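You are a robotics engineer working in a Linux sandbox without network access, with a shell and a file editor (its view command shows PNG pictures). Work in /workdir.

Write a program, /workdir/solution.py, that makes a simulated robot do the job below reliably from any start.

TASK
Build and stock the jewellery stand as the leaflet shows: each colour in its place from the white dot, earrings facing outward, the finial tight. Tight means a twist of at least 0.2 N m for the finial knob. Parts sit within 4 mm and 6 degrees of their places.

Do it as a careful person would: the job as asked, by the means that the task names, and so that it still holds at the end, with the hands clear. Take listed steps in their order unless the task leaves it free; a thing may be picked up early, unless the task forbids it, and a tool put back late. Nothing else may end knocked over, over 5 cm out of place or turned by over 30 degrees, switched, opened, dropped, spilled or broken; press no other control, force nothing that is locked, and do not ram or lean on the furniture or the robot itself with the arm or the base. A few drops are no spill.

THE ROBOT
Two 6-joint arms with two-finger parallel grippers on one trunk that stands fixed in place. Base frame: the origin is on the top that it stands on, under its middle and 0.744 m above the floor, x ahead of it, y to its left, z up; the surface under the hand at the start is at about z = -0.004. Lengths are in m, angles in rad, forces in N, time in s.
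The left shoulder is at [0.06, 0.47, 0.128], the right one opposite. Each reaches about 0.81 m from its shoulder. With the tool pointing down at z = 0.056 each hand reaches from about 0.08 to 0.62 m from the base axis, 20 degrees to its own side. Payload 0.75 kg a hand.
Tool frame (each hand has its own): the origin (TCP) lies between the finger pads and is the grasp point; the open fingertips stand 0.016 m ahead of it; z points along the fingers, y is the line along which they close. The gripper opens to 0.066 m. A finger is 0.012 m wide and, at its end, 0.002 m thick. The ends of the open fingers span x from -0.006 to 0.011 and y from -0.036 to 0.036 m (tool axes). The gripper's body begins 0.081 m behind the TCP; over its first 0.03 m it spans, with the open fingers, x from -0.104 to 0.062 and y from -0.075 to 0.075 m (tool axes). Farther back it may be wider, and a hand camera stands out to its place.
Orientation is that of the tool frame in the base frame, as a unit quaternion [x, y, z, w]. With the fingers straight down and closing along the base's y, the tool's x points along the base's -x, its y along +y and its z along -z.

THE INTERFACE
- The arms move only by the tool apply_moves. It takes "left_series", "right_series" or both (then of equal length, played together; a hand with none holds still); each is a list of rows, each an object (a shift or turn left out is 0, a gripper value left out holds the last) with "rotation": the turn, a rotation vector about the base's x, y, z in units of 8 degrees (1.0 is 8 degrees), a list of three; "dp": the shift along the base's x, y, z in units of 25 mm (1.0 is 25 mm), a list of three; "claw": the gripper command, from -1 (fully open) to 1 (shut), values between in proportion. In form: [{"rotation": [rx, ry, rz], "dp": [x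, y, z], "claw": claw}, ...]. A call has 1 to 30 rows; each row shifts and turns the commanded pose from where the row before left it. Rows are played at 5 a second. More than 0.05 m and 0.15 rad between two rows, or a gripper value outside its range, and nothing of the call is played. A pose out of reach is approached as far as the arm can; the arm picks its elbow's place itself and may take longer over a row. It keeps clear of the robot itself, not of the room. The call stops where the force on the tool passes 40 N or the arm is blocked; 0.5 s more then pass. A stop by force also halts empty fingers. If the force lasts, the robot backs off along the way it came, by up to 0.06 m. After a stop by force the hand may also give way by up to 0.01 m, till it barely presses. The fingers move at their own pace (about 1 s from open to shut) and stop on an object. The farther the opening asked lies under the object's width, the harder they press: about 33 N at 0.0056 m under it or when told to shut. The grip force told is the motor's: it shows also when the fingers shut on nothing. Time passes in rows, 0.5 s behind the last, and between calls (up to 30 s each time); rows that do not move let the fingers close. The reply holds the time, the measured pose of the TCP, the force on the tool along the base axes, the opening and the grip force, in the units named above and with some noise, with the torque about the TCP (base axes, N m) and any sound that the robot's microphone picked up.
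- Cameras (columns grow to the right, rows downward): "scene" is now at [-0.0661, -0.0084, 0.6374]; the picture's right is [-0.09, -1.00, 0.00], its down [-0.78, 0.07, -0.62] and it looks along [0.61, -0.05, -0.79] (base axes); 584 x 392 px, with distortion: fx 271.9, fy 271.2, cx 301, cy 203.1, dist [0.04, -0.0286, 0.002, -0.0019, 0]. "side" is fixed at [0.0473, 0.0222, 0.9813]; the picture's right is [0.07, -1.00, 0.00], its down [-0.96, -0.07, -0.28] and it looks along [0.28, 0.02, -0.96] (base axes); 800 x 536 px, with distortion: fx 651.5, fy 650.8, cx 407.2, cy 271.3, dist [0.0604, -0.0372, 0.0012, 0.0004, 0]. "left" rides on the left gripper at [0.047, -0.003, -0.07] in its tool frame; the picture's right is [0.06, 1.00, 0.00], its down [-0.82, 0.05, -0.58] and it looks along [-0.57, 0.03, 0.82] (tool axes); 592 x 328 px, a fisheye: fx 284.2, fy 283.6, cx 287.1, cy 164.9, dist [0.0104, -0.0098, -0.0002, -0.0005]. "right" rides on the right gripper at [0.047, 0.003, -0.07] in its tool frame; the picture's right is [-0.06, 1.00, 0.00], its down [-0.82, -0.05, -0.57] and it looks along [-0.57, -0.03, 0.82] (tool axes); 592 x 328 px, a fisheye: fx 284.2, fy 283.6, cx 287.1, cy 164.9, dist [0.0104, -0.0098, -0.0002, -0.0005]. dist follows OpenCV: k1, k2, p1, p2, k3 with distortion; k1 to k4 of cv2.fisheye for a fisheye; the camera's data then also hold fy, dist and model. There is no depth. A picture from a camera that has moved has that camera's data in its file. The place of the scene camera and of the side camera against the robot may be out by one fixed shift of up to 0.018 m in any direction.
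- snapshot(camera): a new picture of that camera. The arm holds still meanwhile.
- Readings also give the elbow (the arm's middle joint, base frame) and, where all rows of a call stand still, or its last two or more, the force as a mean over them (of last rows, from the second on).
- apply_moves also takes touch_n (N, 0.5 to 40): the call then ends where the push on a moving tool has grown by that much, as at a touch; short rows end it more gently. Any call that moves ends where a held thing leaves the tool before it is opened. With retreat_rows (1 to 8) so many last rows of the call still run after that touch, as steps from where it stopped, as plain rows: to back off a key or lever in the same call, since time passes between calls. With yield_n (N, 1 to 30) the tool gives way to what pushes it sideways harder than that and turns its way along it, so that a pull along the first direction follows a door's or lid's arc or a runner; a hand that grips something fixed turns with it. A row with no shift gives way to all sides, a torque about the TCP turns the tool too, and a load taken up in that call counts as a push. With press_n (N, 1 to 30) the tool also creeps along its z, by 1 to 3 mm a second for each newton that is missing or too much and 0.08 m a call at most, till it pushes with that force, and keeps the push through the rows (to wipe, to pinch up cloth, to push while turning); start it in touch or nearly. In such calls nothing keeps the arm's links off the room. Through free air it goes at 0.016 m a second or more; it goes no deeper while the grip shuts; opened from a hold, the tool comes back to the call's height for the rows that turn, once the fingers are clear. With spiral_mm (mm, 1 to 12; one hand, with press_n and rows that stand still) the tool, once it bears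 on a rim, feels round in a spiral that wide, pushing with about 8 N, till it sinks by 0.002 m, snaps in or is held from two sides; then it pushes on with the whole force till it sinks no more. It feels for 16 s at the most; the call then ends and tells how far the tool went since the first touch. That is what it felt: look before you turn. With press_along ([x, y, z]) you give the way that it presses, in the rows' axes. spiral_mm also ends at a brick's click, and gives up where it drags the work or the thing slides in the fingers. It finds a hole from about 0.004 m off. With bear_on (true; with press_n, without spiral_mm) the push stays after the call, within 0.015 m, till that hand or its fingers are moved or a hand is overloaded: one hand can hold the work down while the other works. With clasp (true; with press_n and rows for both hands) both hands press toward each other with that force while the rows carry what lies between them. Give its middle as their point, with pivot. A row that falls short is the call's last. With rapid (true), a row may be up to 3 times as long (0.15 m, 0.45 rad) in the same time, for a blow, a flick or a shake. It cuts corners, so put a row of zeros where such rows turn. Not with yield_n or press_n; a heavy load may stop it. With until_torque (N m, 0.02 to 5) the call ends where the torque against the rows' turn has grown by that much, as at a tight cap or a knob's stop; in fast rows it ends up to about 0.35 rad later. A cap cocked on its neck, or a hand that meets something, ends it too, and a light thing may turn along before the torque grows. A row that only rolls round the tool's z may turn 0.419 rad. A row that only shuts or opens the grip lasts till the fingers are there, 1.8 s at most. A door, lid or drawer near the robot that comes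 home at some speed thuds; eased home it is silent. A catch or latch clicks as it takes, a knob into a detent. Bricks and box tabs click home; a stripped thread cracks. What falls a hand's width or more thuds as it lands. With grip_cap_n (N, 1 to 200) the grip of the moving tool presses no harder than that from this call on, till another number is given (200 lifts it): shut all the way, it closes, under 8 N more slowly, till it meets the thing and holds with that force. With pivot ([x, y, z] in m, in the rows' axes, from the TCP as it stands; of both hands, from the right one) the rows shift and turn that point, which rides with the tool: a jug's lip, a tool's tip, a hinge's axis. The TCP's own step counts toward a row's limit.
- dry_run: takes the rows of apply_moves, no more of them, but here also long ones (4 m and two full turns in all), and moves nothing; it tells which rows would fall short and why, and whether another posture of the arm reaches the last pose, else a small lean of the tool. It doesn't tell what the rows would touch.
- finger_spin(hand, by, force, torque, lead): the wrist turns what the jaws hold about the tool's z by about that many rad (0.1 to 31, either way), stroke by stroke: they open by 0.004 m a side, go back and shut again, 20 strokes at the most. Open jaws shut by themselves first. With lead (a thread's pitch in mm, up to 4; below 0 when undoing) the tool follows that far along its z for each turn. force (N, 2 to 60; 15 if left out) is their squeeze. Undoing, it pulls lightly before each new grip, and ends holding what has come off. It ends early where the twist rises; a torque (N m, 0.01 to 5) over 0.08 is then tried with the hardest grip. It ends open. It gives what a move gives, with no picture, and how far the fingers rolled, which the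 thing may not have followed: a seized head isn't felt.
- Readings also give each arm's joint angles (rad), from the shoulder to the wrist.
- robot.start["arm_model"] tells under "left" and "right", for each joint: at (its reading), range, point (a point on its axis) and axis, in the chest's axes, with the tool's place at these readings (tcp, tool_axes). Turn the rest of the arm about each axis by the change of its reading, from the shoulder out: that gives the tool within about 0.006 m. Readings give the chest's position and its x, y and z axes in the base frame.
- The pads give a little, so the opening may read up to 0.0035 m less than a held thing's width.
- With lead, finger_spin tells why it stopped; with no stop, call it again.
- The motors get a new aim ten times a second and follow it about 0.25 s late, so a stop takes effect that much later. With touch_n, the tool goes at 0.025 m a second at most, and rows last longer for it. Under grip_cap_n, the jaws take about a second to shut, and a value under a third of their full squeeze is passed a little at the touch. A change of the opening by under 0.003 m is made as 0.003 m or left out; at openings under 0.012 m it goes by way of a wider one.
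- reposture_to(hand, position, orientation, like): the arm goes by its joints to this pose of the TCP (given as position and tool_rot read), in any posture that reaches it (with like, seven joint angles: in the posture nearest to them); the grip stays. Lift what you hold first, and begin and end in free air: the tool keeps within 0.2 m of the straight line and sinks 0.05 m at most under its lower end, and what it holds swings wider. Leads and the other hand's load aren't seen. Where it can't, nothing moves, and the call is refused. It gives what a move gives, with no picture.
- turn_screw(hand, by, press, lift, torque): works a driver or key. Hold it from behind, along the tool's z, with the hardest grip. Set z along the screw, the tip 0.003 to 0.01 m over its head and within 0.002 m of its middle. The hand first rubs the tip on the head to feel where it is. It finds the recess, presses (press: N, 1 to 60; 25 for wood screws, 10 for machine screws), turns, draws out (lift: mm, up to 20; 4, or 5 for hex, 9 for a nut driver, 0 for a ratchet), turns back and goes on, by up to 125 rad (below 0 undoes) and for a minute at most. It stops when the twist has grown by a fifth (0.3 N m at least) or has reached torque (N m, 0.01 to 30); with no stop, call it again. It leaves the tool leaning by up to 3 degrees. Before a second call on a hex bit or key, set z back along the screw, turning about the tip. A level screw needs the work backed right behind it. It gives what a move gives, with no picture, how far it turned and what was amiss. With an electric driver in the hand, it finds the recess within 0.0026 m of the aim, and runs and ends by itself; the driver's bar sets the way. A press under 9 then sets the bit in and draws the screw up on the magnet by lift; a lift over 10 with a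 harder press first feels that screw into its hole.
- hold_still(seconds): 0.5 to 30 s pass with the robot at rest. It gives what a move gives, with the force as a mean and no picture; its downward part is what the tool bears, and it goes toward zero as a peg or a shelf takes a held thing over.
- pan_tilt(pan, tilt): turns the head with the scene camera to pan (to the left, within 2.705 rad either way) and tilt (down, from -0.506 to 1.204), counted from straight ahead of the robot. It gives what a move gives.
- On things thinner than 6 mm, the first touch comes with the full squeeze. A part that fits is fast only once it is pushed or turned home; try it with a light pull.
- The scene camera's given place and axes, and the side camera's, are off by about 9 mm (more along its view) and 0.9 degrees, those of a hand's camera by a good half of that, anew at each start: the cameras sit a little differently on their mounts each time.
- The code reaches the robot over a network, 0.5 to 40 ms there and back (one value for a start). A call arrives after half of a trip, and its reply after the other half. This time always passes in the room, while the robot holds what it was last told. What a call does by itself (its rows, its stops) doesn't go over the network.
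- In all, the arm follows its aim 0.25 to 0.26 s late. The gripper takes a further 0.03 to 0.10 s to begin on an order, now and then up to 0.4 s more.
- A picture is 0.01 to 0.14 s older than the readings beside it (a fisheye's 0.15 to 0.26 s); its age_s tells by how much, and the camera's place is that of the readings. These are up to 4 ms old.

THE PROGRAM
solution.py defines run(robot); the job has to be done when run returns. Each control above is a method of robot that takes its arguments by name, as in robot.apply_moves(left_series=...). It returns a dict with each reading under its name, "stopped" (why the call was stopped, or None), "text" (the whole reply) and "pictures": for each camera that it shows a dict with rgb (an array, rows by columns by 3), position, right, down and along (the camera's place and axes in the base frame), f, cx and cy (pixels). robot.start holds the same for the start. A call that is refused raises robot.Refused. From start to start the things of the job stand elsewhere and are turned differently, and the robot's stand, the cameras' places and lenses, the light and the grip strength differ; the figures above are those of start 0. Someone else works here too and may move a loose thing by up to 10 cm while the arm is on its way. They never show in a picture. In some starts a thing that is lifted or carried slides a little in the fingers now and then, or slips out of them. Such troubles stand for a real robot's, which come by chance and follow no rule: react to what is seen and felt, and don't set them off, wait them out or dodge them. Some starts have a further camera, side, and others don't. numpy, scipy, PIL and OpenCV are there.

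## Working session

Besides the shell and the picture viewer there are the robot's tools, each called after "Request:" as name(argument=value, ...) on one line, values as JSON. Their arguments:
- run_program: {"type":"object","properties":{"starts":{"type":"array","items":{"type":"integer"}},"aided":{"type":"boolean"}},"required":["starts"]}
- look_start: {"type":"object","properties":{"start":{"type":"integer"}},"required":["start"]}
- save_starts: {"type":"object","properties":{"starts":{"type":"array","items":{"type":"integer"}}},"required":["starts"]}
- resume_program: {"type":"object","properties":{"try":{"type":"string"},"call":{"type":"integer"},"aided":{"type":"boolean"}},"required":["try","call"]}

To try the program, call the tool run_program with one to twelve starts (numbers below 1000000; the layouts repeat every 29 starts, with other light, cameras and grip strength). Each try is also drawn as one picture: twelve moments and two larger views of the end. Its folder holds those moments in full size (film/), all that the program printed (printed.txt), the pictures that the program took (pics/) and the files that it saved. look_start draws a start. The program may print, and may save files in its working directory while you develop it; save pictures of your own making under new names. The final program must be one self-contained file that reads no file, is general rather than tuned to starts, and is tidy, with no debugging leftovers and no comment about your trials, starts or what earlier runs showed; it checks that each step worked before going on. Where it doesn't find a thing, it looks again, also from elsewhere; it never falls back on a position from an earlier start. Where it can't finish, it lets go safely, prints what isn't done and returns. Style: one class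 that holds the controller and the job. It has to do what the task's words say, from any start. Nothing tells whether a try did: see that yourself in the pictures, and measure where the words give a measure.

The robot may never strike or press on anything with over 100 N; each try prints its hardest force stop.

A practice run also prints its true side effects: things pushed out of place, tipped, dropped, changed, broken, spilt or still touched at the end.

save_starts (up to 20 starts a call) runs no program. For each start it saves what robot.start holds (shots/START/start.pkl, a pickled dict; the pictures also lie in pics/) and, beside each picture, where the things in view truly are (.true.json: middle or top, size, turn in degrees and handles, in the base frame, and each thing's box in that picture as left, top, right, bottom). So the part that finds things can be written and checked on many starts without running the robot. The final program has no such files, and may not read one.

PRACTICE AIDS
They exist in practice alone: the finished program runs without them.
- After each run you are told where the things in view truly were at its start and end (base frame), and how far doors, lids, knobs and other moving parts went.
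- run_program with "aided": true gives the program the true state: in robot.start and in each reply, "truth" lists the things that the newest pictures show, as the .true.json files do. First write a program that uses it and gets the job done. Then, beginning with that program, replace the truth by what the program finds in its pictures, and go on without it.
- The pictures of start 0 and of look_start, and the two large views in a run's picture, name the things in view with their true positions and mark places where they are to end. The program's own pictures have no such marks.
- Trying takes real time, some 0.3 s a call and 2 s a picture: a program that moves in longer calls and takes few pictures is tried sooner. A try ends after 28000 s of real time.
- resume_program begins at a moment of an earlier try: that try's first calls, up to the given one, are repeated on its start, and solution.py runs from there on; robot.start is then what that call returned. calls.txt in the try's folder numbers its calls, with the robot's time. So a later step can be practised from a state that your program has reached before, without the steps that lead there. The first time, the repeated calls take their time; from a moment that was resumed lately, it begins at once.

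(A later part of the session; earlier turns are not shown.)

```bash
cd /workdir/dev; cat src/6_find.py
```

```text
    # Finding the parts.

    def every(self, kind):
        return [thing for thing in self.things if thing.kind == kind]

    def the(self, kind):
        return max(self.every(kind), key=lambda thing: thing.evidence)

    def loose(self, kinds):
        return [thing for thing in self.things if thing.kind in kinds and thing.parent is self.table]

    def middle(self, thing):
        return carry(self.pose(thing), [UP * thing.form.height / 2 * self.scale])[0]

    def colours(self, view, M, points):
        """The tints at those points of a shape at M that the fingers leave free."""
        pixels = project(view, carry(M, points))
        return tint(sample(view.colour, pixels))[sample(view.free, pixels) == 255]

    def candidates(self, view, kind):
        """The places at which a view seems to show a kind of thing on the table."""
        table = self.as_seen(view, self.table)
        eye = inverse(table)[:3, 3]
        for form, rest, period in RESTS[kind]:
            for pose, spread in islice(sweep(view, form, table, rest, period, NEAR if kind in SMALL else 2), 12):
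                found = fit(view, form, table @ pose, spread, (), self.rng)
                if kind in ("base", "tier"):
                    pose = pose @ motion(found.twist)
                    pose = pose @ spin(view, form, table @ pose)
                    found = fit(view, form, table @ pose, spread / 9, (), self.rng)
                pose = pose @ motion(found.twist)
                M, ray = table @ pose, eye - pose[:3, 3]
                if found.share < 0.38 or found.length < 0.75 * trace(view, M, visible(form, M))[2].sum() \
                        or kind in SMALL and unit(ray)[2] > 0.96:
                    continue
                found.mask = body = silhouette(view, [carry(M, corners(solid)) for solid in form.solids])
                found.foot = silhouette(view, [carry(M, corners(solid)) for solid in form.solids if solid[3] < 0.025])
                found.kind, found.form, found.colour = kind, form, None
                if kind == "ring":
                    rim = np.median(self.colours(view, M, RING_RIM), 0)
                    found.colour = min(RING_COLOURS, key=lambda name: norm(rim - tint(RING_COLOURS[name])))
                    body = body & ~silhouette(view, [carry(M, RING_HOLE)])
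                oversize = (rest - pose)[2, 3] / ray[2]
                found.pose = frame(ray * oversize) @ pose
                looks = plainness(view, body) - abs(oversize) if kind == "leaflet" else 0.5 + 0.5 * standing_out(view, body)
                quality = found.share * looks
                letdowns = sum(k == kind and norm(place - found.pose[:3, 3]) < 0.04 for k, place in self.decoys)
                found.evidence = (quality - 0.2) * np.sqrt(found.mask.sum()) * 0.7 ** letdowns
                found.faint = quality < 0.34 and kind in SMALL
                if quality > 0.23 and norm(found.pose[:3, 3]) < (0.9 if kind == "leaflet" else 0.8):
                    yield found

    def recurs(self, view, found):
        """A faint find draws more looks, and counts once three views have shown it at the same place."""
        place = found.pose[:3, 3]
        self.hints.append(Record(kind=found.kind, place=place, time=view.time))
        count = len({hint.time for hint in self.hints if hint.kind == found.kind and norm(hint.place - place) < 0.006})
        self.suspicion[norm(self.cells - place).argmin()] = 0.04 * (count < 3)
        return count > 2

    def discover(self, view, kinds):
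        """Searches a view for loose things of some kinds, and takes note of them. Gives those that it shows."""
        others = [t for t in self.things if t.kind not in kinds or t.parent is not self.table]
        taken = silhouette(view, [carry(self.as_seen(view, t), corners(s)) for t in others for s in t.form.solids])
        shown = []
        for found in sorted((f for kind in kinds for f in self.candidates(view, kind)), key=lambda f: -f.evidence):
            if taken[found.foot > 0].mean() < 0.4 and sum(t.kind == found.kind for t in shown) < kinds[found.kind] \
                    and (not found.faint or self.recurs(view, found)):
                taken |= found.mask
                shown.append(self.note(view, found))
        view.taken = taken
        return shown

    def note(self, view, found):
        """Enters a find, unless the thing there is better known already."""
        pose = self.pose(self.table) @ self.sized(found.pose)
        middle = carry(pose, [UP * found.form.height / 2])[0]
        if found.kind in SMALL:
            same = [thing for thing in self.loose(SMALL) if norm((self.middle(thing) - middle)[:2]) < 0.022]
        else:
            same = self.loose([found.kind])
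        thing = same[0] if same else self.new_thing(found.kind, self.table, pose, [0] * 6)
        if found.evidence > thing.evidence:
            twins = pose @ turn(2, np.arange(found.form.folds) * 2 * np.pi / found.form.folds)
            thing.kind, thing.form, thing.colour, thing.evidence = found.kind, found.form, found.colour, found.evidence
            aside = 3 if view.fisheye else 15
            if lean(pose) < 0.1:
                yaw = heading(twins[(twins[:, :, 0] @ self.pose(thing)[:, 0]).argmax(), :, 0])
                self.attach(thing, self.table, frame(pose[:3, 3]) @ turn(2, yaw), [aside, aside, 0.1, 0.1, 0.1, 3])
            else:
                self.attach(thing, self.table, pose, [aside, aside, 0.5, 1, 1, 4])
        if thing.kind != "leaflet":
            self.measure(view, thing)
        return thing

    def overview(self, kinds):
        """Finds large things with the head's camera, and the spots where small ones may be."""
        self.park()
        for pan, tilt in ((0, 0.92), (0.4, 0.8), (-0.4, 0.8), (0.6, 1.15), (-0.6, 1.15)):
            self.take(self.robot.pan_tilt(pan=pan, tilt=tilt))
            view = self.snap()
            for thing in self.loose(kinds):
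                thing.evidence = 0
            shown = [thing.kind for thing in self.discover(view, {kind: 1 for kind in kinds})]
            if pan == 0:
                hues = tint(view.colour) * [1, 1, 2]
                spots = norm(cv2.GaussianBlur(hues, (0, 0), 2) - cv2.GaussianBlur(hues, (0, 0), 6))
                spots[grown(view.taken, 5)] = 0.015
                self.suspicion = sample(spots, project(view, carry(self.as_seen(view, self.table), self.cells + UP * 0.01)))
                self.suspicion = np.clip(self.suspicion, 0.005, 0.05) / (1 + (norm(self.cells - [0.3, 0, 0]) / 0.4) ** 4)
            kinds = [kind for kind in kinds if kind not in shown]
            if not kinds:
                return
        if set(kinds) - {"block", "leaflet"}:
            raise Unfinished("not found: " + ", ".join(kinds))

    def survey(self, point, whim):
        """Looks for small things round a point from close by. Gives those that are seen."""
        cells = carry(self.pose(self.table), (self.cells + UP * 0.01) * self.scale)
        self.suspicion[norm((cells - point)[:, :2]) < 0.03] *= 0.2
        view = self.look_at(point, 0.19, whim)
        rays = self.eye(view)[:3, 3] - cells
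        inside = sample(cv2.erode(view.free, np.ones((35, 35))), project(view, carry(inverse(self.eye(view)), cells)))
        self.suspicion[(inside > 0) & (norm(rays) < NEAR - 0.04) & (unit(rays)[:, 2] < 0.94)] *= 0.2
        return self.discover(view, SMALL)

    def strange(self, view):
        """Takes faint edges, and those of known things, out of a view."""
        for thing in self.loose(("base", "rack", "block")):
            self.measure(view, thing, 0.5)
        known, view.table = np.zeros_like(view.free), self.as_seen(view, self.table)
        for thing in self.things:
            M = self.as_seen(view, thing)
            edges = visible(thing.form, M)
            dashes = project(view, carry(M, edges[:, None, :3] + edges[:, None, 3:6] * [[-3 * MM], [3 * MM]]))
            cv2.polylines(known, dashes.round().astype(np.int32), False, 1, 4)
            if thing.kind not in ("base", "rack", "block", "tier"):
                known |= silhouette(view, [carry(M, corners(solid)) for solid in thing.form.solids])
        view.grain *= (norm(view.grain) * (known == 0) / 1.4)[..., None]
        return view

    def rummage(self, part, point):
        """Looks round a point from three sides for a part that may lie anyhow, then round the likeliest find."""
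        form, near = SHAPES[part.kind], norm((self.cells - point / self.scale)[:, :2])
        self.suspicion[near < 0.07] *= 0.2
        places = (self.cells[near < 0.17, None] + np.outer(np.arange(0.01, 0.17, 0.01), UP)).reshape(-1, 3)
        places = places[np.minimum(self.clearance(places, self.things), places[:, 2]) < 0.035]
        for distance, start in ((0.28, 60), (0.17 + form.height / 2, 0)):
            sides = turn(2, (start + np.arange(3) * 120) * DEG)[:, :3, 0]
            views = [self.strange(self.look_at(point, distance, 1, side)) for side in sides]
            pose = tumble(views, form, places, self.rng)
            places = carry(pose, [form.edges[:, :3].mean(0)])
            point = carry(self.pose(self.table), places * self.scale)[0]
        self.note_fallen(part, pose, views)

    def note_fallen(self, part, pose, views):
        """Enters a part that lies anyhow, with its axes as nearly upright as its shape allows, if two views show it."""
        form = SHAPES[part.kind]
        if part.kind in ("card", "ring", "sign") and pose[2, 2] < 0:
            pose = pose @ flips(form)[2]
        if part.kind == "tier":
            pose = pose @ spin(views[0], form, views[0].table @ pose)
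        elif form.folds > 2 and lean(pose) > 0.3:
            pose = pose @ turn(2, heading(pose[2]))
        thing = self.new_thing(part.kind, self.table, self.pose(self.table) @ self.sized(pose), [0.7] * 3 + [1.5] * 3)
        thing.colour, thing.evidence, thing.fallen = part.colour, np.inf, True
        if [self.measure(view, thing, 0.48) for view in views].count(True) < 2:
            self.things.pop()

    def clearance(self, points, things):
        """How far points, given in the table's axes at nominal size, are from the nearest of some things."""
        points = carry(self.pose(self.table), points * self.scale)
        return np.min([distance(t.form.solids, carry(inverse(self.pose(t)), points) / self.scale) for t in things], 0)

    def search(self, parts):
        """Looks where a thing was lost, and at the likeliest spots, until there is one for each of these parts."""
        names = [part.name for part in parts]
        for attempt in range(30 if parts[0].kind in SMALL else 6):
            missing = [part for part in parts if len(self.spares(part)) < names.count(part.name)]
            if not missing:
                return
            kind, spot = missing[0].kind, self.cells[self.suspicion.argmax()] * self.scale + UP * 0.01
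            with suppress(Unfinished):
                if self.lost is None or kind in SMALL and attempt % 3:
                    self.survey(spot, whim=0.5 + 0.1 * attempt)
                elif attempt == (6 if kind in SMALL else 1):
                    self.overview([kind] if kind in LARGE else [])
                    self.suspect(self.lost)
                else:
                    self.rummage(missing[0], spot if attempt else self.lost)

    def calibrate(self, arm):
        """Learns an arm's errors by looking at the base in very different postures."""
        base, weights, views = self.the("base"), np.array([2, 1.5, 1.5, 1, 1, 0.6]), []
        for roll in (0.8, -0.8, 1.6, -1.6):
            self.snap(arm)
            if arm.mount is not None:
                break
            self.travel(arm, (PARKED + [0.4, 0.3, 0, 0, -0.3, roll]) * arm.signs, WIDEST)
        else:
            raise Unfinished("the " + arm.name + " camera does not show the fingers")
        q = self.viewpoints(arm, self.middle(base), [0.24, 0.3, 0.36])
        q = q[abs(q[:, 5]) < 2.3]
        stops = [q[norm((q - np.median(q, 0)) * weights).argmin()]]
        while len(stops) < 8:
            stops.append(q[norm((q[:, None] - stops) * weights).min(1).argmax()])
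        while stops:
            self.travel(arm, stops.pop(0), WIDEST)
            view = self.snap(arm)
            if self.measure(view, base, 0.55):
                views.append(view)
            stops.sort(key=lambda stop: norm((stop - arm.q) * weights))
        if len(views) < 5:
            raise Unfinished("the base is not where it was seen")
        self.find_dot(views)

    def find_dot(self, views):
        """Turns the base's axes so that the white dot lies where the leaflet has it."""
        base, turns = self.the("base"), turn(2, np.arange(6) * 60 * DEG)
        tints = [np.vstack([self.colours(view, self.as_seen(view, base) @ M, DOT) for view in views]) for M in turns]
        base.offset = base.offset @ turns[np.argmin([np.median(t @ [1, 1, -1]) if len(t) else 9 for t in tints])]

    def confirm(self, thing):
        """Looks at a large thing from close by, and finds it again if it has been moved."""
        for attempt in range(6):
            view = self.look_at(self.middle(thing), 0.26, whim=attempt)
            if self.measure(view, thing, 0.55, (8, 8, 0, 0, 0, 12)):
                return
            thing.evidence = 0
            self.decoys.append((thing.kind, self.pose(thing)[:3, 3] / self.scale))
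            if attempt % 2 or not self.discover(view, {thing.kind: 1}):
                self.overview([thing.kind])
        raise Unfinished("the " + thing.kind + " cannot be made out")

    def spares(self, part):
        """The things that can serve as this part, the surest first."""
        things = [t for t in self.every(part.kind) if t.colour == part.colour and not t.fitted]
        return sorted(things, key=lambda thing: -thing.evidence)

    def is_there(self, thing):
        """Looks at a thing from close by, and tells whether it is still where it was."""
        standing = not thing.seat and not thing.fallen
        if standing and thing.kind in LARGE:
            with suppress(Unfinished):
                self.confirm(thing)
                return True
            return False
        self.doubt(thing, PLAY[thing.kind])
        for whim in (0, 2, 4):
            if standing:
                if any(seen is thing for seen in self.survey(self.middle(thing), whim)):
                    return True
            elif self.measure(self.look_at(self.middle(thing), 0.19, whim), thing):
                return True
            elif thing.seat and not whim:
                self.confirm(self.root(thing))
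        return False

    def suspect(self, point):
        self.suspicion += 0.05 / (1 + (norm((self.cells - point / self.scale)[:, :2]) / 0.1) ** 3)

    def forget(self, thing):
        self.lost = self.middle(thing) * [1, 1, 0] + UP * 0.02
        self.suspect(self.lost)
        self.things = [t for t in self.things if t is not thing]

    def read_rack(self):
        """Finds the cards in the rack, their colours, and the side that their earrings hang on."""
        rack, flip, cards = self.the("rack"), turn(2, np.pi), []
        self.confirm(rack)
        for slot in RACK_SLOTS:
            cards.append(self.new_thing("card", rack, self.pose(rack) @ self.sized(slot), [0.7, 0.7, 0.3, 2, 2, 1]))
            cards[-1].seat = Record(parent=rack, place=slot, depth=0.015)
        heads, votes = [[] for _ in cards], np.zeros(len(cards))
        front = self.pose(rack)[:3, 1] * -np.sign(self.pose(rack)[0, 1])
        for attempt in range(10):
            view = self.look_at(self.middle(cards[abs(votes).argmin()]) / 2 + self.middle(rack) / 2, 0.24, attempt, front)
            self.measure(view, rack)
            for k, card in enumerate(cards):
                if self.measure(view, card):
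                    M = self.as_seen(view, card)
                    vote, head = earrings(view, M) - earrings(view, M @ flip), self.colours(view, M, CARD_HEAD)
                    if vote and len(head):
                        heads[k].append(np.median(head, 0))
                        votes[k] += vote
            if abs(votes).min() > 0.7:
                break
        else:
            raise Unfinished("the cards cannot be made out")
        misfit = norm(np.array([np.median(head, 0) for head in heads])[:, None] - tint(list(CARD_COLOURS.values())))
        for card, vote, index in zip(cards, votes, linear_sum_assignment(misfit ** 2)[1]):
            card.colour, card.offset = list(CARD_COLOURS)[index], card.offset if vote > 0 else card.offset @ flip

    def prepare(self):
        for arm in self.arms:
            self.follow(arm, self.spaced(arm, [arm.q, arm.q - [0, 0.25, 0, 0, 0, 0], PARKED * arm.signs]), WIDEST)
        self.overview(list(LARGE))
        for arm in self.arms:
            self.calibrate(arm)
        self.overview([kind for kind in LARGE if kind != "base"])
        self.search([part for part in PARTS if part.kind in SMALL])
        for thing in self.loose(("post", "tier", "sign")):
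            self.is_there(thing)
        self.read_rack()
```

```bash
cd /workdir/dev; cat src/3z_job.py src/4_est.py
```

```text
# The job, as the leaflet shows it. Angles count from the base's x, with the white dot at 270 degrees.

LARGE = {"leaflet": 1, "base": 1, "block": 1, "rack": 1, "tier": 1, "sign": 1, "post": 1}
SMALL = {"cone": 4, "ring": 4, "finial": 1}
NEAR = 0.33
CARD_COLOURS = {"green": (75, 130, 50), "blue": (45, 85, 150), "purple": (105, 50, 130),
                "yellow": (205, 165, 30), "orange": (210, 105, 25), "red": (175, 35, 35)}
RING_COLOURS = {"yellow": (215, 175, 65), "red": (180, 60, 45), "teal": (85, 120, 103), "white": (230, 215, 195)}


def grasp(height, width, tilts, ways=range(0, 360, 15), edgewise=False):
    """A way to hold a part: the height and its width there (mm), and the tool's orientations (degrees).

    Edgewise, the very fingertips lift a card that lies flat, with too little force to bend it."""
    turns = approaches(sorted({sign * tilt for tilt in tilts for sign in (-1, 1)}), ways)
    pads = frame((UP * height - 4.5 * edgewise * turns[..., :3, 2]) * MM) @ turns
    return Record(height=height * MM, width=width * MM, pads=pads, edgewise=edgewise, round=len(ways) > 4)


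GRASPS = {"card": [grasp(56.5, 3, range(0, 61, 10), (0, 180)),
                   *(grasp(height, 40, (80, 90, 100), (90, 270), True) for height in (30, 20, 40, 10, 50))],
          "post": [grasp(170, 12.2, range(0, 131, 10), range(0, 360, 90))],
          "tier": [grasp(50, 26, range(0, 91, 10))],
          "cone": [grasp(29, 14.8, range(0, 111, 10)), grasp(13, 24.9, range(120, 161, 10))],
          "ring": [grasp(8.5, 23.3, range(0, 81, 10))],
          "sign": [grasp(16, 22, range(0, 81, 10), (0, 180))],
          "finial": [grasp(21, 26.8, range(0, 161, 10))]}
PECKS = np.array([(0, 0, 0)] + [0.55 * MM * np.sqrt(k) * turn(2, 2.4 * k)[:3, 0] for k in range(24)])
CLEAR = 0.013
MEETING = (0.25, 0, 0.3)

# The sign of the hand's tilt at which its camera does not show a long part's foot.
BLIND_TILT = {"card": 1, "post": -1}


def part(kind, colour, parent, angle, radius, height, depth):
    """A part: its kind and colour, what it sits on, its place there (degrees, mm), and how deep it goes in."""
    place = turn(2, angle * DEG) @ frame((radius * MM, 0, height * MM)) @ turn(2, 90 * DEG * (kind == "card"))
    return Record(kind=kind, colour=colour, parent=parent, place=place, depth=depth * MM,
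                  name=colour + " " + kind if colour else kind)


PEGS = (135, 45, 315, 225)
PARTS = [*(part("card", colour, "base", a, 71.9, 10.2, 15) for colour, a in zip(CARD_COLOURS, (60, 120, 180, 0, 300, 240))),
         part("post", None, "base", 0, 0, 6.5, 18),
         part("tier", None, "post", 0, 0, 102.6, 88.4),
         *(part("cone", None, "tier", a, 43.9, 1.8, 10) for a in PEGS),
         *(part("ring", colour, "tier", a, 43.9, 17.8, 34) for colour, a in zip(RING_COLOURS, PEGS)),
         part("sign", None, "post", 0, 0, 165.2, 26),
         part("finial", None, "post", 0, 0, 196, 4.8)]

# The finial: the way that its thread draws it down, and the twist (N m) that it must take beyond the wrist's friction.
THREAD, TIGHT = 0.0048, 0.22

# How far (mm, degrees) a thing may have been nudged on the table, have slid in the fingers, or sit off its seat.
NUDGE, SLIDE = (5, 5, 0, 0, 0, 6), (3, 0.2, 3, 1, 8, 1)
PLAY = {**dict.fromkeys(GRASPS, (0.5, 0.5, 0.5, 0.5, 0.5, 1)), "card": (0.6, 0.5, 0.4, 2.5, 0.7, 1),
        "ring": (0.9, 0.9, 0.5, 1, 1, 0), "finial": (0.7, 0.7, 2, 0.5, 0.5, 0)}
class Unfinished(Exception):
    """A step could not be done."""


class StandBuilder:
    """The controller and the job."""

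    def __init__(self, robot):
        self.robot, self.reading = robot, robot.start
        self.rng = np.random.default_rng(0)
        self.state, self.covariance = np.zeros(0), np.zeros((0, 0))
        self.size = self.new_states([0.035])
        self.state[self.size] = 0.97
        self.table = Record(parent=None, index=self.new_states([0.008]))
        self.head = Record(parent=None, index=self.new_states([0.01] * 6 + [1 * DEG] * 3))
        self.arms = [self.new_arm(name) for name in ("left", "right")]
        self.things, self.active, self.task, self.setbacks, self.tight = [], None, None, 0, False
        self.cells = np.array([cell for cell in table_grid(0.01) if 0.08 < norm(cell) < 0.78])
        self.suspicion, self.hints, self.decoys, self.lost = np.zeros(len(self.cells)), [], [], None
        self.new_thing("trunk", self.table, frame(), [0] * 6)
        self.new_thing("neck", self.table, turn(1, -11 * DEG), [0] * 6)
        for arm in self.arms:
            self.new_thing("pedestal", self.table, frame(arm.shoulder[:3, 3] * [1, 1, 0]), [0] * 6)

    # What is known: the filter and what the cameras tell it.

    def new_states(self, sigma):
        index = len(self.state) + np.arange(len(sigma))
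        self.state = np.pad(self.state, (0, len(sigma)))
        self.covariance = np.pad(self.covariance, (0, len(sigma)))
        self.covariance[index, index] = np.square(sigma)
        return index

    def new_arm(self, name):
        """An arm; its states are the joints' offsets, its own mount and its camera's mount."""
        model = self.reading["arm_model"][name]
        mirror = np.sign(model["axis"][0][2])
        sigma = np.r_[[1 * DEG] * 3, [2.2 * DEG] * 3, [4 * MM] * 3, [0.5 * DEG] * 3, [4 * MM] * 3, [0.5 * DEG] * 3]
        arm = Record(name=name, parent=None, index=self.new_states(sigma), held=None, unsure=1,
                     signs=np.array([mirror, 1, 1, mirror, 1, mirror]), q=None, mount=None,
                     shoulder=frame(np.add(model["point"][1], self.reading["chest position"])))
        self.read(arm)
        arm.command, arm.waits = arm.q - droop(arm.q), PARKED * arm.signs
        return arm

    def read(self, arm):
        """Takes over the newest readings; the tool's position refines the coarser joint angles."""
        q = np.array(self.reading[arm.name + "_joint angles"])[JOINTS] * arm.signs
        tips = links(arm.shoulder, q + np.eye(7, 6, -1) * 1e-4)[-1][:, :3, 3]
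        J = (tips[1:] - tips[0]) / 1e-4
        q += J @ np.linalg.solve(J.T @ J + 0.01 * np.eye(3), self.reading[arm.name + "_position"] - tips[0])
        if arm.q is not None:
            self.covariance[arm.index[:6], arm.index[:6]] += 0.001 ** 2 * abs(q - arm.q)
        arm.q, arm.opening, arm.squeeze = q, self.reading[arm.name + "_opening"], self.reading[arm.name + "_gripper_force"]
        arm.force = np.array(self.reading.get(arm.name + "_mean force", self.reading[arm.name + "_wrist_force"]))

    @property
    def scale(self):
        return self.state[self.size[0]]

    def links(self, arm, q, state=None):
        """Where an arm's links truly are at the joint readings q."""
        x = (self.state if state is None else state)[..., arm.index]
        return links(arm.shoulder @ motion(x[..., 6:12]), q + x[..., :6])

    def joints(self, arm, pose):
        """The joint readings at which the tool truly has a pose."""
        x = self.state[arm.index]
        return joints(inverse(arm.shoulder @ motion(x[6:12])) @ pose) - x[:6]

    def pose(self, thing, state=None):
        """Where a thing, the table or an arm's tool truly is."""
        x = (self.state if state is None else state)[..., thing.index]
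        if thing is self.table:
            return frame(x * UP)
        if thing.parent is None:
            return self.links(thing, thing.q, state)[-1]
        return self.pose(thing.parent, state) @ thing.pivot @ motion(x) @ thing.offset

    def eye(self, view, state=None):
        """Where the camera of a view truly was."""
        x = (self.state if state is None else state)[..., view.owner.index]
        if view.owner is self.head:
            return frame(x[..., :3]) @ view.mount @ motion(x[..., 3:])
        return self.links(view.owner, view.q, state)[-1] @ view.mount @ motion(x[..., 12:18])

    def attach(self, thing, parent, pose, sigma, pivot=None):
        """From now on the thing rides on parent; it is at pose, give or take sigma (mm, degrees) about pivot."""
        pivot = frame(pose[:3, 3]) if pivot is None else pivot
        thing.parent, thing.pivot, thing.offset = parent, inverse(self.pose(parent)) @ pivot, inverse(pivot) @ pose
        self.state[thing.index] = self.covariance[thing.index] = self.covariance[:, thing.index] = 0
        self.doubt(thing, sigma)

    def doubt(self, thing, sigma):
        self.covariance[thing.index, thing.index] += (np.array(sigma) * np.repeat([MM, DEG], 3)) ** 2

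    def new_thing(self, kind, parent, pose, sigma):
        thing = Record(kind=kind, form=RESTS[kind][0][0], index=self.new_states([0] * 6), colour=None,
                       evidence=0, seat=None, fitted=None, fallen=False)
        self.attach(thing, parent, pose, sigma)
        self.things.append(thing)
        return thing

    def snap(self, arm=None):
        """A new view from an arm's camera, or else from the head's."""
        name = arm.name if arm else "scene"
        picture = self.robot.snapshot(camera=name)["pictures"][name]
        view = make_view(picture)
        view.owner, view.mount, view.time = arm or self.head, camera_pose(picture), self.reading["time"]
        if arm:
            view.q, view.mount = arm.q, inverse(links(arm.shoulder, arm.q)[-1]) @ view.mount
            if arm.mount is None and not self.measure_fingers(view):
                return view
            arm.mount = view.mount @ motion(self.state[arm.index[12:18]])
            finger = FINGER_HULL + [0, arm.opening / 2, 0]
            view.free[grown(silhouette(view, carry(inverse(arm.mount), [finger, finger * [1, -1, 1]])), 3)] = 0
        view.grain = grain(view)
        return view

    def measure_fingers(self, view):
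        """The fingers in a hand camera's picture tell how the camera sits on its mount."""
        arm, edges = view.owner, []
        for side in (-1, 1):
            points = (FINGER_EDGE + [0, arm.opening / 2 / MM, 0]) * [1, side, 1]
            edges += [line(a, b, 1.5, -side) for a, b in zip(points, points[1:])]
        form = shape(9, 1, boxes=[(1, 1, -200, -199)], marks=edges)
        fingers = Record(kind="fingers", form=form, index=self.new_states([0] * 6))
        self.attach(fingers, arm, self.pose(arm), [0.25] * 6)
        view.grain = grain(view)
        return self.measure(view, fingers, 0.55)

    def match(self, view, thing):
        """Fits a thing to a view, within what the filter holds possible."""
        index, link = [self.size, view.owner.index], thing
        while link:
            index, link = index + [link.index], link.parent
        index = np.unique(np.concatenate(index))
        states = np.tile(self.state, (len(index) + 1, 1))
        states[1 + np.arange(len(index)), index] += 1e-5
        M = inverse(self.eye(view, states)) @ self.pose(thing, states)
        if thing.kind != "fingers":
            M[:, :3, 3] /= states[:, self.size]
        J = twist(inverse(M[0]) @ M[1:]) / 1e-5
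        cross = self.covariance[:, index] @ J
        spread = J.T @ cross[index] + np.diag(np.repeat([0.1 * MM, 0.1 * DEG], 3) ** 2)
        found = fit(view, thing.form, M[0], spread, self.screens(view, thing), self.rng)
        found.cross, found.spread, found.share = cross, spread, found.share * (found.surprise < 5)
        return found

    def glimpse(self, view, thing, moved):
        """Fits a thing to a view as if it might have moved by about that much, and lets the filter learn nothing."""
        before = self.covariance.copy()
        self.doubt(thing, moved)
        found, self.covariance = self.match(view, thing), before
        return found

    def measure(self, view, thing, least=0.45, moved=None):
        """Lets the filter learn from a thing in a view, if enough of its edges are there. Tells whether they are,
        or gives None if it is out of view.

        With moved, it also tries whether the thing, or what it stands on, has moved by about that much."""
        found = self.match(view, thing)
        if moved:
            before = self.covariance.copy()
            self.doubt(self.root(thing), moved)
            other = self.match(view, thing)
            if other.share > max(found.share, least, 0.42) + 0.06:
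                found = other
            else:
                self.covariance = before
        if found.share > least:
            self.state += found.cross @ np.linalg.solve(found.spread, found.twist)
            gain = np.linalg.solve(np.eye(6) + found.information @ found.spread, found.information)
            self.covariance -= found.cross @ (gain + gain.T) @ found.cross.T / 2
        return bool(found.share > least) if found.length else None

    def root(self, thing):
        """The thing that stands on the table, or is held, and carries this one."""
        return self.root(thing.parent) if thing.parent and thing.parent.parent else thing

    def as_seen(self, view, thing):
        """A thing's pose in a camera's axes, as if it had its nominal size."""
        M = inverse(self.eye(view)) @ self.pose(thing)
        M[:3, 3] /= self.scale
        return M

    def sized(self, pose):
        return frame(pose[..., :3, 3] * self.scale, pose[..., :3, :3])

    def screens(self, view, thing):
        """The things that may hide this one: their solids and their poses as seen."""
        things = [thing] + [t for t in self.things if t is not thing]
        M = np.array([self.as_seen(view, t) for t in things])
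        sizes = np.array([(t.form.radius, t.form.height / 2) for t in things])
        middles = M[:, :3, 3] + M[:, :3, 2] * sizes[:, 1:]
        widths = np.arcsin(np.minimum(norm(sizes) / norm(middles), 1))
        near = unit(middles) @ unit(middles[0]) > np.cos(widths + widths[0])
        return [(t.form.solids, A) for t, A, n in zip(things, M, near) if n and t is not thing]
```

```bash
cd /workdir/dev; cat src/5_move.py src/2_shapes.py
```

```text
    # Moving the arms.

    def balls(self, arm, q, gap):
        """Centres and radii of balls that cover an arm, and what it holds, at joint readings q."""
        _, upper, fore, _, _, tool = self.links(arm, q)
        finger = FINGER_BALLS + [0, gap / 2, 0, 0]
        hand = np.vstack([finger, finger * [1, -1, 1, 1], HAND_BALLS])
        if arm.held:
            edges = arm.held.form.edges
            points = carry(self.grip(arm), edges[::1 + len(edges) // 30, :3] * self.scale)
            hand = np.vstack([hand, np.c_[points, np.zeros(len(points))]])
        along = np.outer([0.05, 0.11, 0.17, 0.23, 0.29], UP)
        centres = [carry(tool, hand[:, :3]), carry(fore, along), carry(upper, along[2:])]
        return np.concatenate(centres, -2), np.r_[hand[:, 3], [0.06] * 8]

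    def room(self, arm, q, gap, ignore=(), floor=0.03, enough=0.04):
        """The free distance round an arm for each row of joint readings, up to enough."""
        centres, radii = self.balls(arm, q, gap)
        free = centres[..., 2] - radii - self.pose(self.table)[2, 3]
        free = np.where(free > 0, np.minimum(free - floor, enough), free - 0.03)
        for thing in self.things:
            if thing is not arm.held and all(thing is not t for t in ignore):
                M, form = self.pose(thing), thing.form
                near = norm(centres - M[:3, 3] - M[:3, 2] * form.height / 2) - radii < \
                    np.hypot(form.radius, form.height / 2) + enough
                near[..., -3:] &= thing.kind != "pedestal"
                points = carry(inverse(M), centres[near]) / self.scale
                gaps = distance(form.solids, points) * self.scale - np.broadcast_to(radii, near.shape)[near]
                free[near] = np.minimum(free[near], gaps)
        other, bulk = self.other(arm), radii > 0.012
        for centre, radius in [(HEAD, 0.2), *zip(*self.balls(other, other.waits, WIDEST))]:
            if radius > 0.012:
                free[..., bulk] = np.minimum(free[..., bulk], norm(centres[..., bulk, :] - centre) - radii[bulk] - radius)
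        return free.min(-1)

    def other(self, arm):
        return self.arms[arm is self.arms[0]]

    def grip(self, arm):
        """The pose of the held thing in the tool's axes."""
        return inverse(self.pose(arm)) @ self.pose(arm.held)

    def play(self, arm, commands, gap=None, **options):
        """Commands a list of joint angles, a row each. Tells whether the call ran to its end."""
        poses = links(arm.shoulder, np.vstack([arm.command, *commands]))[-1]
        shifts, turns = np.diff(poses[:, :3, 3], axis=0), twist(poses[1:] @ inverse(poses[:-1]))[:, 3:]
        rows = []
        for shift, rotation in zip(shifts.round(8), turns.round(8)):
            n = int(max(norm(shift) / 0.049, norm(rotation) / 0.148)) + 1
            rows += [{"dp": list(shift / n / 0.025), "rotation": list(rotation / n / (8 * DEG))} for _ in range(n)]
        if gap is not None:
            rows[0]["claw"] = float(np.clip(1 - 2 * gap / WIDEST, -1, 1))
        for first in range(0, len(rows), 30):
            self.take(self.robot.apply_moves(**{arm.name + "_series": rows[first:first + 30]}, **options))
            if self.reading["stopped"] or "out of reach" in self.reading["text"]:
                arm.command, arm.unsure = arm.q - droop(arm.q), 1
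                self.check_hold(arm)
                return False
        arm.command = np.array(commands[-1])
        return True

    def take(self, reading):
        self.reading = reading
        for arm in self.arms:
            self.read(arm)

    def follow(self, arm, path, gap=None, free=True, **options):
        """Moves through a list of joint readings, allowing for the joints' droop and friction."""
        commands, last, lag = [], arm.q, 0
        for q in path:
            lag, last = np.clip(lag + (q - last) / 0.0015, -1, 1), q
            commands.append(q - droop(q) + lag * FRICTION_LAG)
        arrived = self.play(arm, commands + commands[-1:] * 3, gap, **options)
        if arrived and free:
            arm.command += arm.unsure * (arm.q - path[-1])
            arm.unsure = max(0.3, arm.unsure * 0.7)
        return arrived

    def straight(self, arm, start, goal, step):
        """Joint readings along a straight way of the tool between two poses."""
        move = twist(inverse(start) @ goal)
        count = int(max(norm(move[:3]), 0.15 * norm(move[3:])) / step) + 1
        return self.joints(arm, start @ motion(np.outer(np.arange(1, count + 1) / count, move)))

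    def slide(self, arm, goal, step=0.01, **options):
        """Moves the tool straight to a pose."""
        path = self.straight(arm, self.pose(arm), goal, step)
        if slack(path).min() < -0.1:
            raise Unfinished("the " + arm.name + " arm cannot reach")
        return self.follow(arm, path, **options)

    def spaced(self, arm, stops, step=0.04):
        """Joint angles along straight runs between stops, about step apart at the tool."""
        path = []
        for a, b in zip(stops, stops[1:]):
            poses = links(arm.shoulder, np.linspace(a, b, 7))[-1]
            moves = 6 * twist(inverse(poses[:-1]) @ poses[1:])
            count = max(norm(moves[:, :3]).max(), 0.29 * norm(moves[:, 3:]).max(), 0.2 * abs(b - a).max()) / step
            path += list(np.linspace(a, b, int(count) + 2)[1:])

    def travel(self, arm, goal, gap=None):
        """Goes through free air to the joint readings goal."""
        if self.active not in (None, arm):
            self.park()
        gap = None if arm.held else gap
        self.active, widest = arm, max(arm.opening, gap or 0)
        ends = np.array([arm.q, goal])
        tips, rooms = self.links(arm, ends)[-1][:, :3, 3], self.room(arm, ends, widest)
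        for attempt in range(200):
            detour = ends + self.rng.normal(size=(2, 6)) * 0.3 * (attempt > 6)
            detour[:, 1] -= 0.1 * (attempt % 7)
            stops = [ends[0], *np.clip(detour, LOWER, UPPER)[:2 * attempt], goal]
            path = self.spaced(arm, stops, 0.025)
            away = norm(self.links(arm, path)[-1][:, None, :3, 3] - tips)
            if (self.room(arm, path, widest) > np.minimum(0.035, (rooms - 0.004 + 0.15 * away).min(1))).all():
                break
        else:
            raise Unfinished("no free way for the " + arm.name + " arm")
        *path, before, _ = arm.q, *self.spaced(arm, stops)
        if not self.follow(arm, path[1:] + [goal + (before - goal) * rest for rest in (1, 0.4, 0.1, 0)], gap):
            raise Unfinished("the " + arm.name + " arm was stopped on its way")

    def park(self):
        """One arm works at a time, while the other waits."""
        if self.active:
            self.travel(self.active, self.active.waits)
        self.active = None

    def viewpoints(self, arm, point, distances):
        """Joint readings, clear of everything, from which a hand's camera sees a point beyond the fingers."""
        sight = arm.mount[:3, 3] + np.outer(distances, [-np.sin(0.33), 0, np.cos(0.33)])
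        poses = frame(point) @ approaches(np.arange(-60, 61, 10))[:, :, None] @ frame(-sight)
        q = self.joints(arm, poses.reshape(-1, 4, 4))
        q = q[slack(q) > 0.1]
        return q[self.room(arm, q, WIDEST) > 0.036]

    def look_at(self, point, distance, whim=0.0, side=(0, 0, 0), slant=0.65, arms=None):
        """Takes a hand's camera to a slanting view of a point, from the given side if it can.

        With whim it picks the place more freely."""
        options = []
        for arm in arms or self.arms:
            q = self.viewpoints(arm, point, distance * np.array([1, 1.2, 1.5]))
            rays = (self.links(arm, q)[-1] @ arm.mount)[:, :3, 3] - point
            cost = 4 * abs(np.arccos(unit(rays)[:, 2]) - slant) + 3 * norm(rays) / distance + 0.3 * norm(q - arm.q)
            cost += 0.1 / slack(q) + whim * self.rng.random(len(q)) + 3 * self.hidden(point + 0.12 * rays, rays)
            cost += 3 * bool(arm.held) - 5 * unit(rays * [1, 1, 0]) @ side
            options += [(c, arm, joints) for c, joints in zip(cost, q)]
        if not options:
            raise Unfinished("no view of the place at %.2f, %.2f" % tuple(point[:2]))
        _, arm, q = min(options, key=lambda option: option[0])
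        self.travel(arm, q, WIDEST)
        return self.snap(arm)

    def hidden(self, points, rays):
        """Which of the rays from these points are blocked by some thing."""
        result = np.zeros(len(rays), bool)
        for thing in self.things:
            M = inverse(self.pose(thing)) / self.scale
            result |= blocked(thing.form.solids, carry(M, points), rays @ M[:3, :3].T)
        return result
# Shapes, in mm at nominal size, standing on z = 0. A solid is a box (1, half x, half y, z0, z1) or a
# frustum (0, r0, r1, z0, z1). An edge sample is (point, tangent, polarity, length); polarity 1 marks
# the rim of a darker patch and -1 that of a lighter one.

def line(a, b, step, polarity=0):
    a, b = np.array(a, float), np.array(b, float)
    n = int(np.ceil(norm(b - a) / step))
    t = (np.arange(n)[:, None] + 0.75) / (n + 0.5)
    return np.c_[a + (b - a) * t, np.tile(np.r_[unit(b - a), polarity, norm(b - a) / n], (n, 1))]


def circle(r, z, step, polarity=0):
    n = max(10, int(2 * np.pi * r / step))
    a, one = (np.arange(n) + 0.5) * 2 * np.pi / n, np.ones(n)
    return np.c_[r * np.cos(a), r * np.sin(a), z * one, -np.sin(a), np.cos(a), 0 * one,
                 polarity * one, 2 * np.pi * r / n * one]


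def oblong(x, y, z, step, polarity=0):
    corners = [(-x, -y, z), (x, -y, z), (x, y, z), (-x, y, z)]
    return np.vstack([line(corners[k - 1], corners[k], step, polarity) for k in range(4)])


def around(edges, radius, angles):
    """Copies of edges, set out at a radius in several directions."""
    places = turn(2, np.array(angles) * DEG) @ frame((radius, 0, 0))
    return np.vstack([np.c_[carry(M, edges[:, :3]), edges[:, 3:6] @ M[:3, :3].T, edges[:, 6:]] for M in places])


def shape(step, folds, turned=(), boxes=(), marks=(), crease=0.3):
    """A shape that looks the same in so many turns about its z; 24 stands for a round one."""
    solids, edges, flanks = [(1, *box) for box in boxes], list(marks), [np.zeros((0, 8))]
    for x, y, z0, z1 in boxes:
        edges += [oblong(x, y, z, step) for z in (z0, z1)]
        edges += [line((a, b, z0), (a, b, z1), step) for a in (-x, x) for b in (-y, y)]
    for profile in turned:
        slopes = np.r_[0, heading(np.diff(profile, axis=0)), np.pi]
        edges += [circle(r, z, step) for (r, z), bend in zip(profile, np.diff(slopes)) if bend > 0.5]
        for (r0, z0), (r1, z1) in zip(profile, profile[1:]):
            if z1 > z0:
                solids.append((0, r0, r1, z0, z1))
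                flanks.append(line((r0, 0, z0), (r1, 0, z1), step))
    solids, metres = np.array(solids) * [1, MM, MM, MM, MM], [MM, MM, MM, 1, 1, 1, 1, MM]
    reach = np.where(solids[:, 0], norm(solids[:, 1:3]), solids[:, 1:3].max(1))
    return Record(solids=solids, edges=np.vstack(edges) * metres, flanks=np.vstack(flanks) * metres,
                  folds=folds, crease=crease, height=solids[:, 4].max(), radius=reach.max())


RACK_GRID = [(x, y) for x in (-72.4, 0, 72.4) for y in (-24, 24)]
SHAPES = {
    "base": shape(6, 6, [[(98.6, 1.8), (98.8, 25.5)]],
                  marks=[around(oblong(2, 20.9, 24.5, 4, 1), 71.9, range(0, 360, 60)), oblong(9.35, 9.35, 24.5, 3.3, 1)]),
    "post": shape(3, 4, [[(16, 18), (16, 21.5), (11, 30.5), (11, 91), (16, 99.5), (16, 103)], [(3, 191), (3, 200.7)]],
                  [(9, 9, 0, 18), (6.1, 6.1, 103, 191)]),
    "tier": shape(4, 4, [[(58.5, 1.8), (58.5, 12.1), (13, 12.1), (13, 62)]],
                  marks=[oblong(6.3, 6.3, 62, 2.7, 1), around(circle(4.2, 12.1, 3, 1), 43.9, range(45, 360, 90))]),
    "cone": shape(2, 24, [[(3.8, 0), (3.8, 10), (12.45, 10), (12.45, 16), (7.6, 16), (7.6, 25), (5.6, 46.5), (3.1, 50)]]),
    "ring": shape(2, 24, [[(11.65, 0), (11.65, 10)]], marks=[circle(8.9, 10, 2)], crease=1.5),
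    "sign": shape(3, 2, boxes=[(46, 11, 0, 26)], marks=[oblong(6.3, 6.3, 26, 2.3, 1)]),
    "card": shape(2, 1, boxes=[(20, 1.5, 0, 60)],
                  marks=[line((x, -1.5, z), (x, 1.5, z), 2) for x in (-20, 20) for z in (0, 60)] * 2),
    "finial": shape(2, 24, [[(9.8, 0), (9.8, 9.6), (8.5, 12), (13.4, 14.7), (13.4, 23.6), (4, 31.2)]]),
    "rack": shape(5, 2, boxes=[(105, 42.3, 0, 19)],
                  marks=[line((x - 20, y, 65), (x + 20, y, 65), 5) for x, y in RACK_GRID]),
    "block": shape(5, 2, boxes=[(82, 50, 0, 23.6)]),
    "trunk": shape(50, 24, [[(62, 0), (62, 20), (50, 20), (50, 70)]]),
    "neck": shape(50, 24, [[(28, 0), (28, 380)]]),
    "pedestal": shape(50, 4, [[(70, 0), (70, 160)]], [(105, 105, 0, 50)]),
}
RING_RIM, RING_HOLE = (circle(r, 10, 3)[:, :3] * MM for r in (10.2, 8.9))
DOT = around(circle(3, 26.5, 2), 88.9, [270])[:, :3] * MM
RACK_SLOTS = frame(np.array([(x, y, 5) for x, y in RACK_GRID]) * MM)
CARD_HEAD = line((-14, 0, 53), (14, 0, 53), 3)[:, :3] * MM
EARRINGS = np.array([(x + aside, -2.5, z) for z in range(28, 37) for x in (-8.3, 8.3) for aside in (-8.3, 0, 8.3)]) * MM
HOOKS = np.array([(x + aside, -2.5, z) for z in range(42, 49) for x in (-9, -8, 8, 9) for aside in (-4, 0, 4)]) * MM


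def leaflet(size):
    grid = [line((x, -1, 8), (x, -1, 256 * size), 15) for x in (-65 * size, 65 * size)]
    grid += [line((-192 * size, -1, z * size), (192 * size, -1, z * size), 15) for z in (89, 173, 256)]
    board = shape(15, 1, boxes=[(199 * size, 1, 0, 290 * size)], marks=grid, crease=0.8)
    return board, turn(2, -90 * DEG) @ turn(0, -27 * DEG), 60 * DEG


def grounded(form, M):
    """The pose in which a shape, turned like M, touches the ground with its middle over the origin."""
    M = frame(R=M[:3, :3]) @ frame(-UP * form.height / 2)
    return frame(-UP * carry(M, form.edges[:, :3])[:, 2].min()) @ M


def tipped(kind, axis, angle, period):
    return SHAPES[kind], grounded(SHAPES[kind], turn(axis, angle * DEG)), period * DEG


# The ways in which each kind may rest on the table: its shape, its pose, and the range of turns to search.
RESTS = {kind: [(form, frame(), 2 * np.pi / form.folds)] for kind, form in SHAPES.items()}
RESTS["leaflet"] = [leaflet(1.055 ** k) for k in range(5)]
RESTS["block"] += [tipped("block", axis, 90, 180) for axis in (0, 1)]
RESTS["cone"] += [tipped("cone", 1, 102.5, 360)]
RESTS["post"] += [tipped("post", 1, 90, 360)]


def flips(form):
    """A shape's own pose, and that pose turned by half a turn about the z, x and y through its middle."""
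    middle = frame(UP * form.height / 2)
    return middle @ np.array([frame()] + [turn(axis, np.pi) for axis in (2, 0, 1)]) @ inverse(middle)


def extent(form, rest):
    """How far a resting shape reaches out over the table."""
    return norm(carry(rest, form.edges[:, :3])[:, :2]).max()


def outline(form, eye):
    """The edge samples of a shape, with the flanks of its round solids as seen from eye."""
    r, _, z, dr, _, dz, polarity, length = np.tile(form.flanks, (2, 1)).T
    graze = (r + dr / dz * (eye[2] - z)) / (norm(eye[:2]) + 1e-9)
    a = heading(eye) + np.repeat([-1, 1], len(form.flanks)) * np.arccos(np.clip(graze, -1, 1))
    c, s = np.cos(a), np.sin(a)
    return np.vstack([form.edges, np.c_[r * c, r * s, z, dr * c, dr * s, dz, polarity, length * (abs(graze) < 0.97)]])


def corners(solid):
    is_box, a, b, z0, z1 = solid
    if is_box:
        return np.array([(x, y, z) for x in (-a, a) for y in (-b, b) for z in (z0, z1)])
    return np.vstack([circle(a, z0, a / 2), circle(b, z1, b / 2)])[:, :3]


def blocked(solids, p, d, skin=0.1 * MM):
    """Which of the segments from p to p + d pass through one of the solids."""
    is_box, a, b, z0, z1 = solids.T[..., None]
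    d = np.where(abs(d) < 1e-9, 1e-9, d)

    def between(k, low, high, t0, t1):
        u, v = (low + skin - p[:, k]) / d[:, k], (high - skin - p[:, k]) / d[:, k]
        return np.maximum(t0, np.minimum(u, v)), np.minimum(t1, np.maximum(u, v))

    t0, t1 = between(2, z0, z1, 0, 1)
    enter, leave = between(1, -b, b, *between(0, -a, a, t0, t1))
    speed, taper = norm(d[:, :2]), (b - a) / (z1 - z0)
    nearest = -(p[:, :2] * d[:, :2]).sum(1) / speed ** 2
    miss, growth = norm(p[:, :2] + d[:, :2] * nearest[:, None]), taper * d[:, 2]
    t = np.clip(nearest + growth * miss / speed / np.sqrt(np.maximum(speed ** 2 - growth ** 2, 1e-18)), t0, t1)
    inside = np.hypot(miss, speed * (t - nearest)) < a + taper * (p[:, 2] - z0) + growth * t - skin
    return np.where(is_box, enter < leave, (t0 < t1) & inside).any(0)


def distance(solids, points):
    """The distance of each point from the nearest of the solids."""
    x, y, z = np.moveaxis(points, -1, 0)
    r, best = np.hypot(x, y), np.inf
    for is_box, a, b, z0, z1 in solids:
        level = np.clip(z, z0, z1)
        if is_box:
            aside = np.hypot(np.maximum(abs(x) - a, 0), np.maximum(abs(y) - b, 0))
        else:
            aside = np.maximum(r - a - (b - a) * (level - z0) / (z1 - z0), 0)
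        best = np.minimum(best, aside ** 2 + (z - level) ** 2)
    return np.sqrt(best)
```

```bash
cd /workdir; cp solution.py dev/sol_lowdrop.py; cat dev/sol_lowdrop.py; cat dev/sol_dev.py; cat dev/dbg.py; cat dev/drop.py; cat dev/build.sh; dev/build.sh; cp dev/core.py solution.py; wc solution.py
```

```text
import os; os.environ['OPENBLAS_NUM_THREADS']='1'
import sys; sys.path.insert(0,'/workdir/dev')
from drop import *
class X(Drop):
    low=True
    def job(s): K=range(6); s.trial(K,K); s.inspect(); s.park()
def run(robot): go(robot,'job',X)
import os; os.environ['OPENBLAS_NUM_THREADS']='1'
import sys; sys.path.insert(0,'/workdir/dev')
from dbg import go
def run(robot): go(robot)
from rec import *
TUMBLE,EAR=core.tumble,core.earrings
class D(StandBuilder):
    def P(s,*a): s.robot.log.append('%d t%.0f '%(len(s.robot.calls),s.reading['time'])+' '.join(str(x) for x in a))
    def match(s,v,t): f=super().match(v,t); s.fs.append(f); return f
    def measure(s,v,t,least=.45,moved=None):
        s.fs=[]; a=s.as_seen(v,t); ok=super().measure(v,t,least,moved); w=s.robot.where(); M=s.as_seen(v,t); f=s.fs[0]
        if 'discover' not in w and 'calibrate' not in w and 'read_rack' not in w and 'strange' not in w:
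            s.P('  see',t.kind,'/'.join('%.2f'%g.share for g in s.fs),'len%.0f sur%.1f'%(f.length,f.surprise),('MOVED' if s.fs[-1].share>max(f.share,least)+.06 else '') if ok else 'BAD',(twist(inverse(a)@M)*np.repeat([1e3,1/DEG],3)).round(1),'#%d'%(len(s.robot.shots)-1))
        if t.kind!='fingers': s.robot.shots[-1].setdefault('fits',[]).append((t.kind,M,visible(t.form,M,s.screens(v,t)).astype('f4'),ok))
        s.fs=[]; return ok
    def take(s,r):
        super().take(r); x=[l for l in r['text'].split('\n') if not l.startswith(('left','right','chest','time','head','stops so'))]
        if x: s.P('TEXT',x)
    def slide(s,arm,goal,*a,**k):
        r=super().slide(arm,goal,*a,**k); x=''; w=s.robot.where().split('/')[-1]
        if arm.held and getattr(s,'tg',None): x='rel %s tilt %.1f'%(((s.pose(arm.held)-s.place(s.tg))[:3,3]*1e3).round(1),lean(s.pose(arm.held))/DEG)
        if w=='stroke': x='M %.2f'%s.reading[arm.name+'_moment'][2]
        s.P('  '+w,'' if r else 'STOP',((s.pose(arm)-goal)[:3,3]*1e3).round(1),'F',arm.force.round(0),'o%.1f'%(arm.opening*1e3),x); return r
    def fingers(s,arm,gap,*a): super().fingers(arm,gap,*a); s.P('  fingers %.1f %.1f'%(arm.opening*1e3,s.reading[arm.name+'_gripper_force']))
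    def pick(s,arm,t,g,h): s.tg=None; s.P('PICK',t.kind,t.colour,arm.name,'tilt %.0f'%(np.arctan2(h[2,0],-h[2,2])/DEG),"w%.0f h%.0f"%(g.width*1e3,g.height*1e3)); return super().pick(arm,t,g,h)
    def feel(s,arm,seat,*a): s.tg=seat; s.P('INSERT',seat.depth); return super().feel(arm,seat,*a)
    def forget(s,t): s.P('FORGET',t.kind,t.colour,s.middle(t)); return super().forget(t)
    def note_fallen(s,p,pose,V): s.P('FALLEN',p.name,pose[:3,3],'tilt %.0f'%(lean(pose)/DEG)); return super().note_fallen(p,pose,V)
    def rummage(s,p,pt):
        def tum(*a): r=TUMBLE(*a); s.P('  tumble',r[:3,3],'tilt %.0f'%(lean(r)/DEG),'#%d'%(len(s.robot.shots)-1)); return r
        core.tumble=tum; s.P('RUMMAGE',p.name,pt); return super().rummage(p,pt)
    def hand_over(s,a):
        def ear(v,M): r=EAR(v,M); r and s.P('  ear %.2f'%r); return r
        core.earrings=ear; s.P('HANDOVER'); return super().hand_over(a)
    def keep(s,tag):
        r=s.robot; pickle.dump({k:v for k,v in s.__dict__.items() if k not in('robot','reading')},open('state_%d.pkl'%len(r.calls),'wb')); s.P('STATE',tag); open('log.txt','w').write('\n'.join(r.log))
    def persist(s,step,n):
        def f():
            name=s.to_do[0].name if s.to_do else 'tighten'; s.keep(name)
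            try: return step()
            except Unfinished as e: s.P('TROUBLE',name,e); print('%s: %s;'%(name,e),end=' '); raise
        return super().persist(f,n)
def go(robot,what='work',cls=None,state=None):
    r=Rec(robot); cls=cls or D
    if state: b=cls.__new__(cls); b.__dict__.update(pickle.load(open('/workdir/runs/'+state,'rb'))); relink(b); b.robot=r; b.reading=robot.start if 'time' in robot.start else robot.hold_still(seconds=.5)
    else: b=cls(r)
    try: getattr(b,what)()
    except Exception as e: b.P(traceback.format_exc()); print(repr(e),[f.name for f in traceback.extract_tb(e.__traceback__)][-4:])
    print('fitted',sum(bool(t.fitted) for t in b.things),'cpu %.0f'%time.process_time())
    open('log.txt','w').write('\n'.join(r.log)); b.robot=None; open('core_used.py','w').write(SRC)
    r.save(things=[(t.kind,t.colour,b.pose(t),t.evidence) for t in b.things],scale=b.scale)
SRC=open(core.__file__).read()

def relink(b):
    def same(p): return [x for x in PARTS if x.name==p.name and np.allclose(x.place,p.place)][0]
    for t in b.things:
        if t.fitted and t.fitted is not True: t.fitted=same(t.fitted)
    if b.task: b.task.part=same(b.task.part)
    if b.__dict__.get('want'): b.want=same(b.want)
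from dbg import *
class Drop(D):
    drop=False
    def follow(s,arm,path,*a,**k):
        if s.drop and arm.held and ('pick/above/slide' if s.inlift else 'insert/above/travel') in s.robot.where():
            s.drop=False; f=np.random.default_rng(int(1e6*s.scale)+len(s.robot.calls)).uniform(*((.4,1.3) if s.inlift else (0,.35) if s.low else (.1,1))); n=max(1,int((len(path)-3)*f)); C=[q-droop(q) for q in path]
            C+=C[-1:]*5; s.play(arm,C[:n]); s.P('DROP',arm.held.kind,arm.held.colour,'%.2f'%f,s.middle(arm.held))
            s.play(arm,C[n:n+2]+C[n+1:n+2],arm.opening+(.005 if s.low else .012)); s.at=s.middle(arm.held); s.check_hold(arm)
        return super().follow(arm,path,*a,**k)
    low=False; want=None
    @property
    def to_do(s): return [p for p in super().to_do if s.want is None or p is s.want]
    def trial(s,ks,dropped=(),prep=True):
        if prep: s.prepare()
        for k in ks:
            s.want=PARTS[k]; s.task=None; s.drop=k in dropped; s.inlift=s.low and s.rng.random()<.6
            try: s.persist(s.fit_next,6); print('OK',PARTS[k].name)
            except Unfinished:
                print('FAIL',PARTS[k].name)
                if any(a.held for a in s.arms): break
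        s.park()
#!/bin/bash
cd /workdir/dev; python - <<'P'
import glob
out=''
for f in sorted(glob.glob('src/*.py')):
    t=open(f).read().strip('\n')+'\n'
    out+=('' if not out else '\n' if t.startswith('    ') else '\n\n')+t
open('core.py','w').write(out)
P
 1778 11915 92295 solution.py
```

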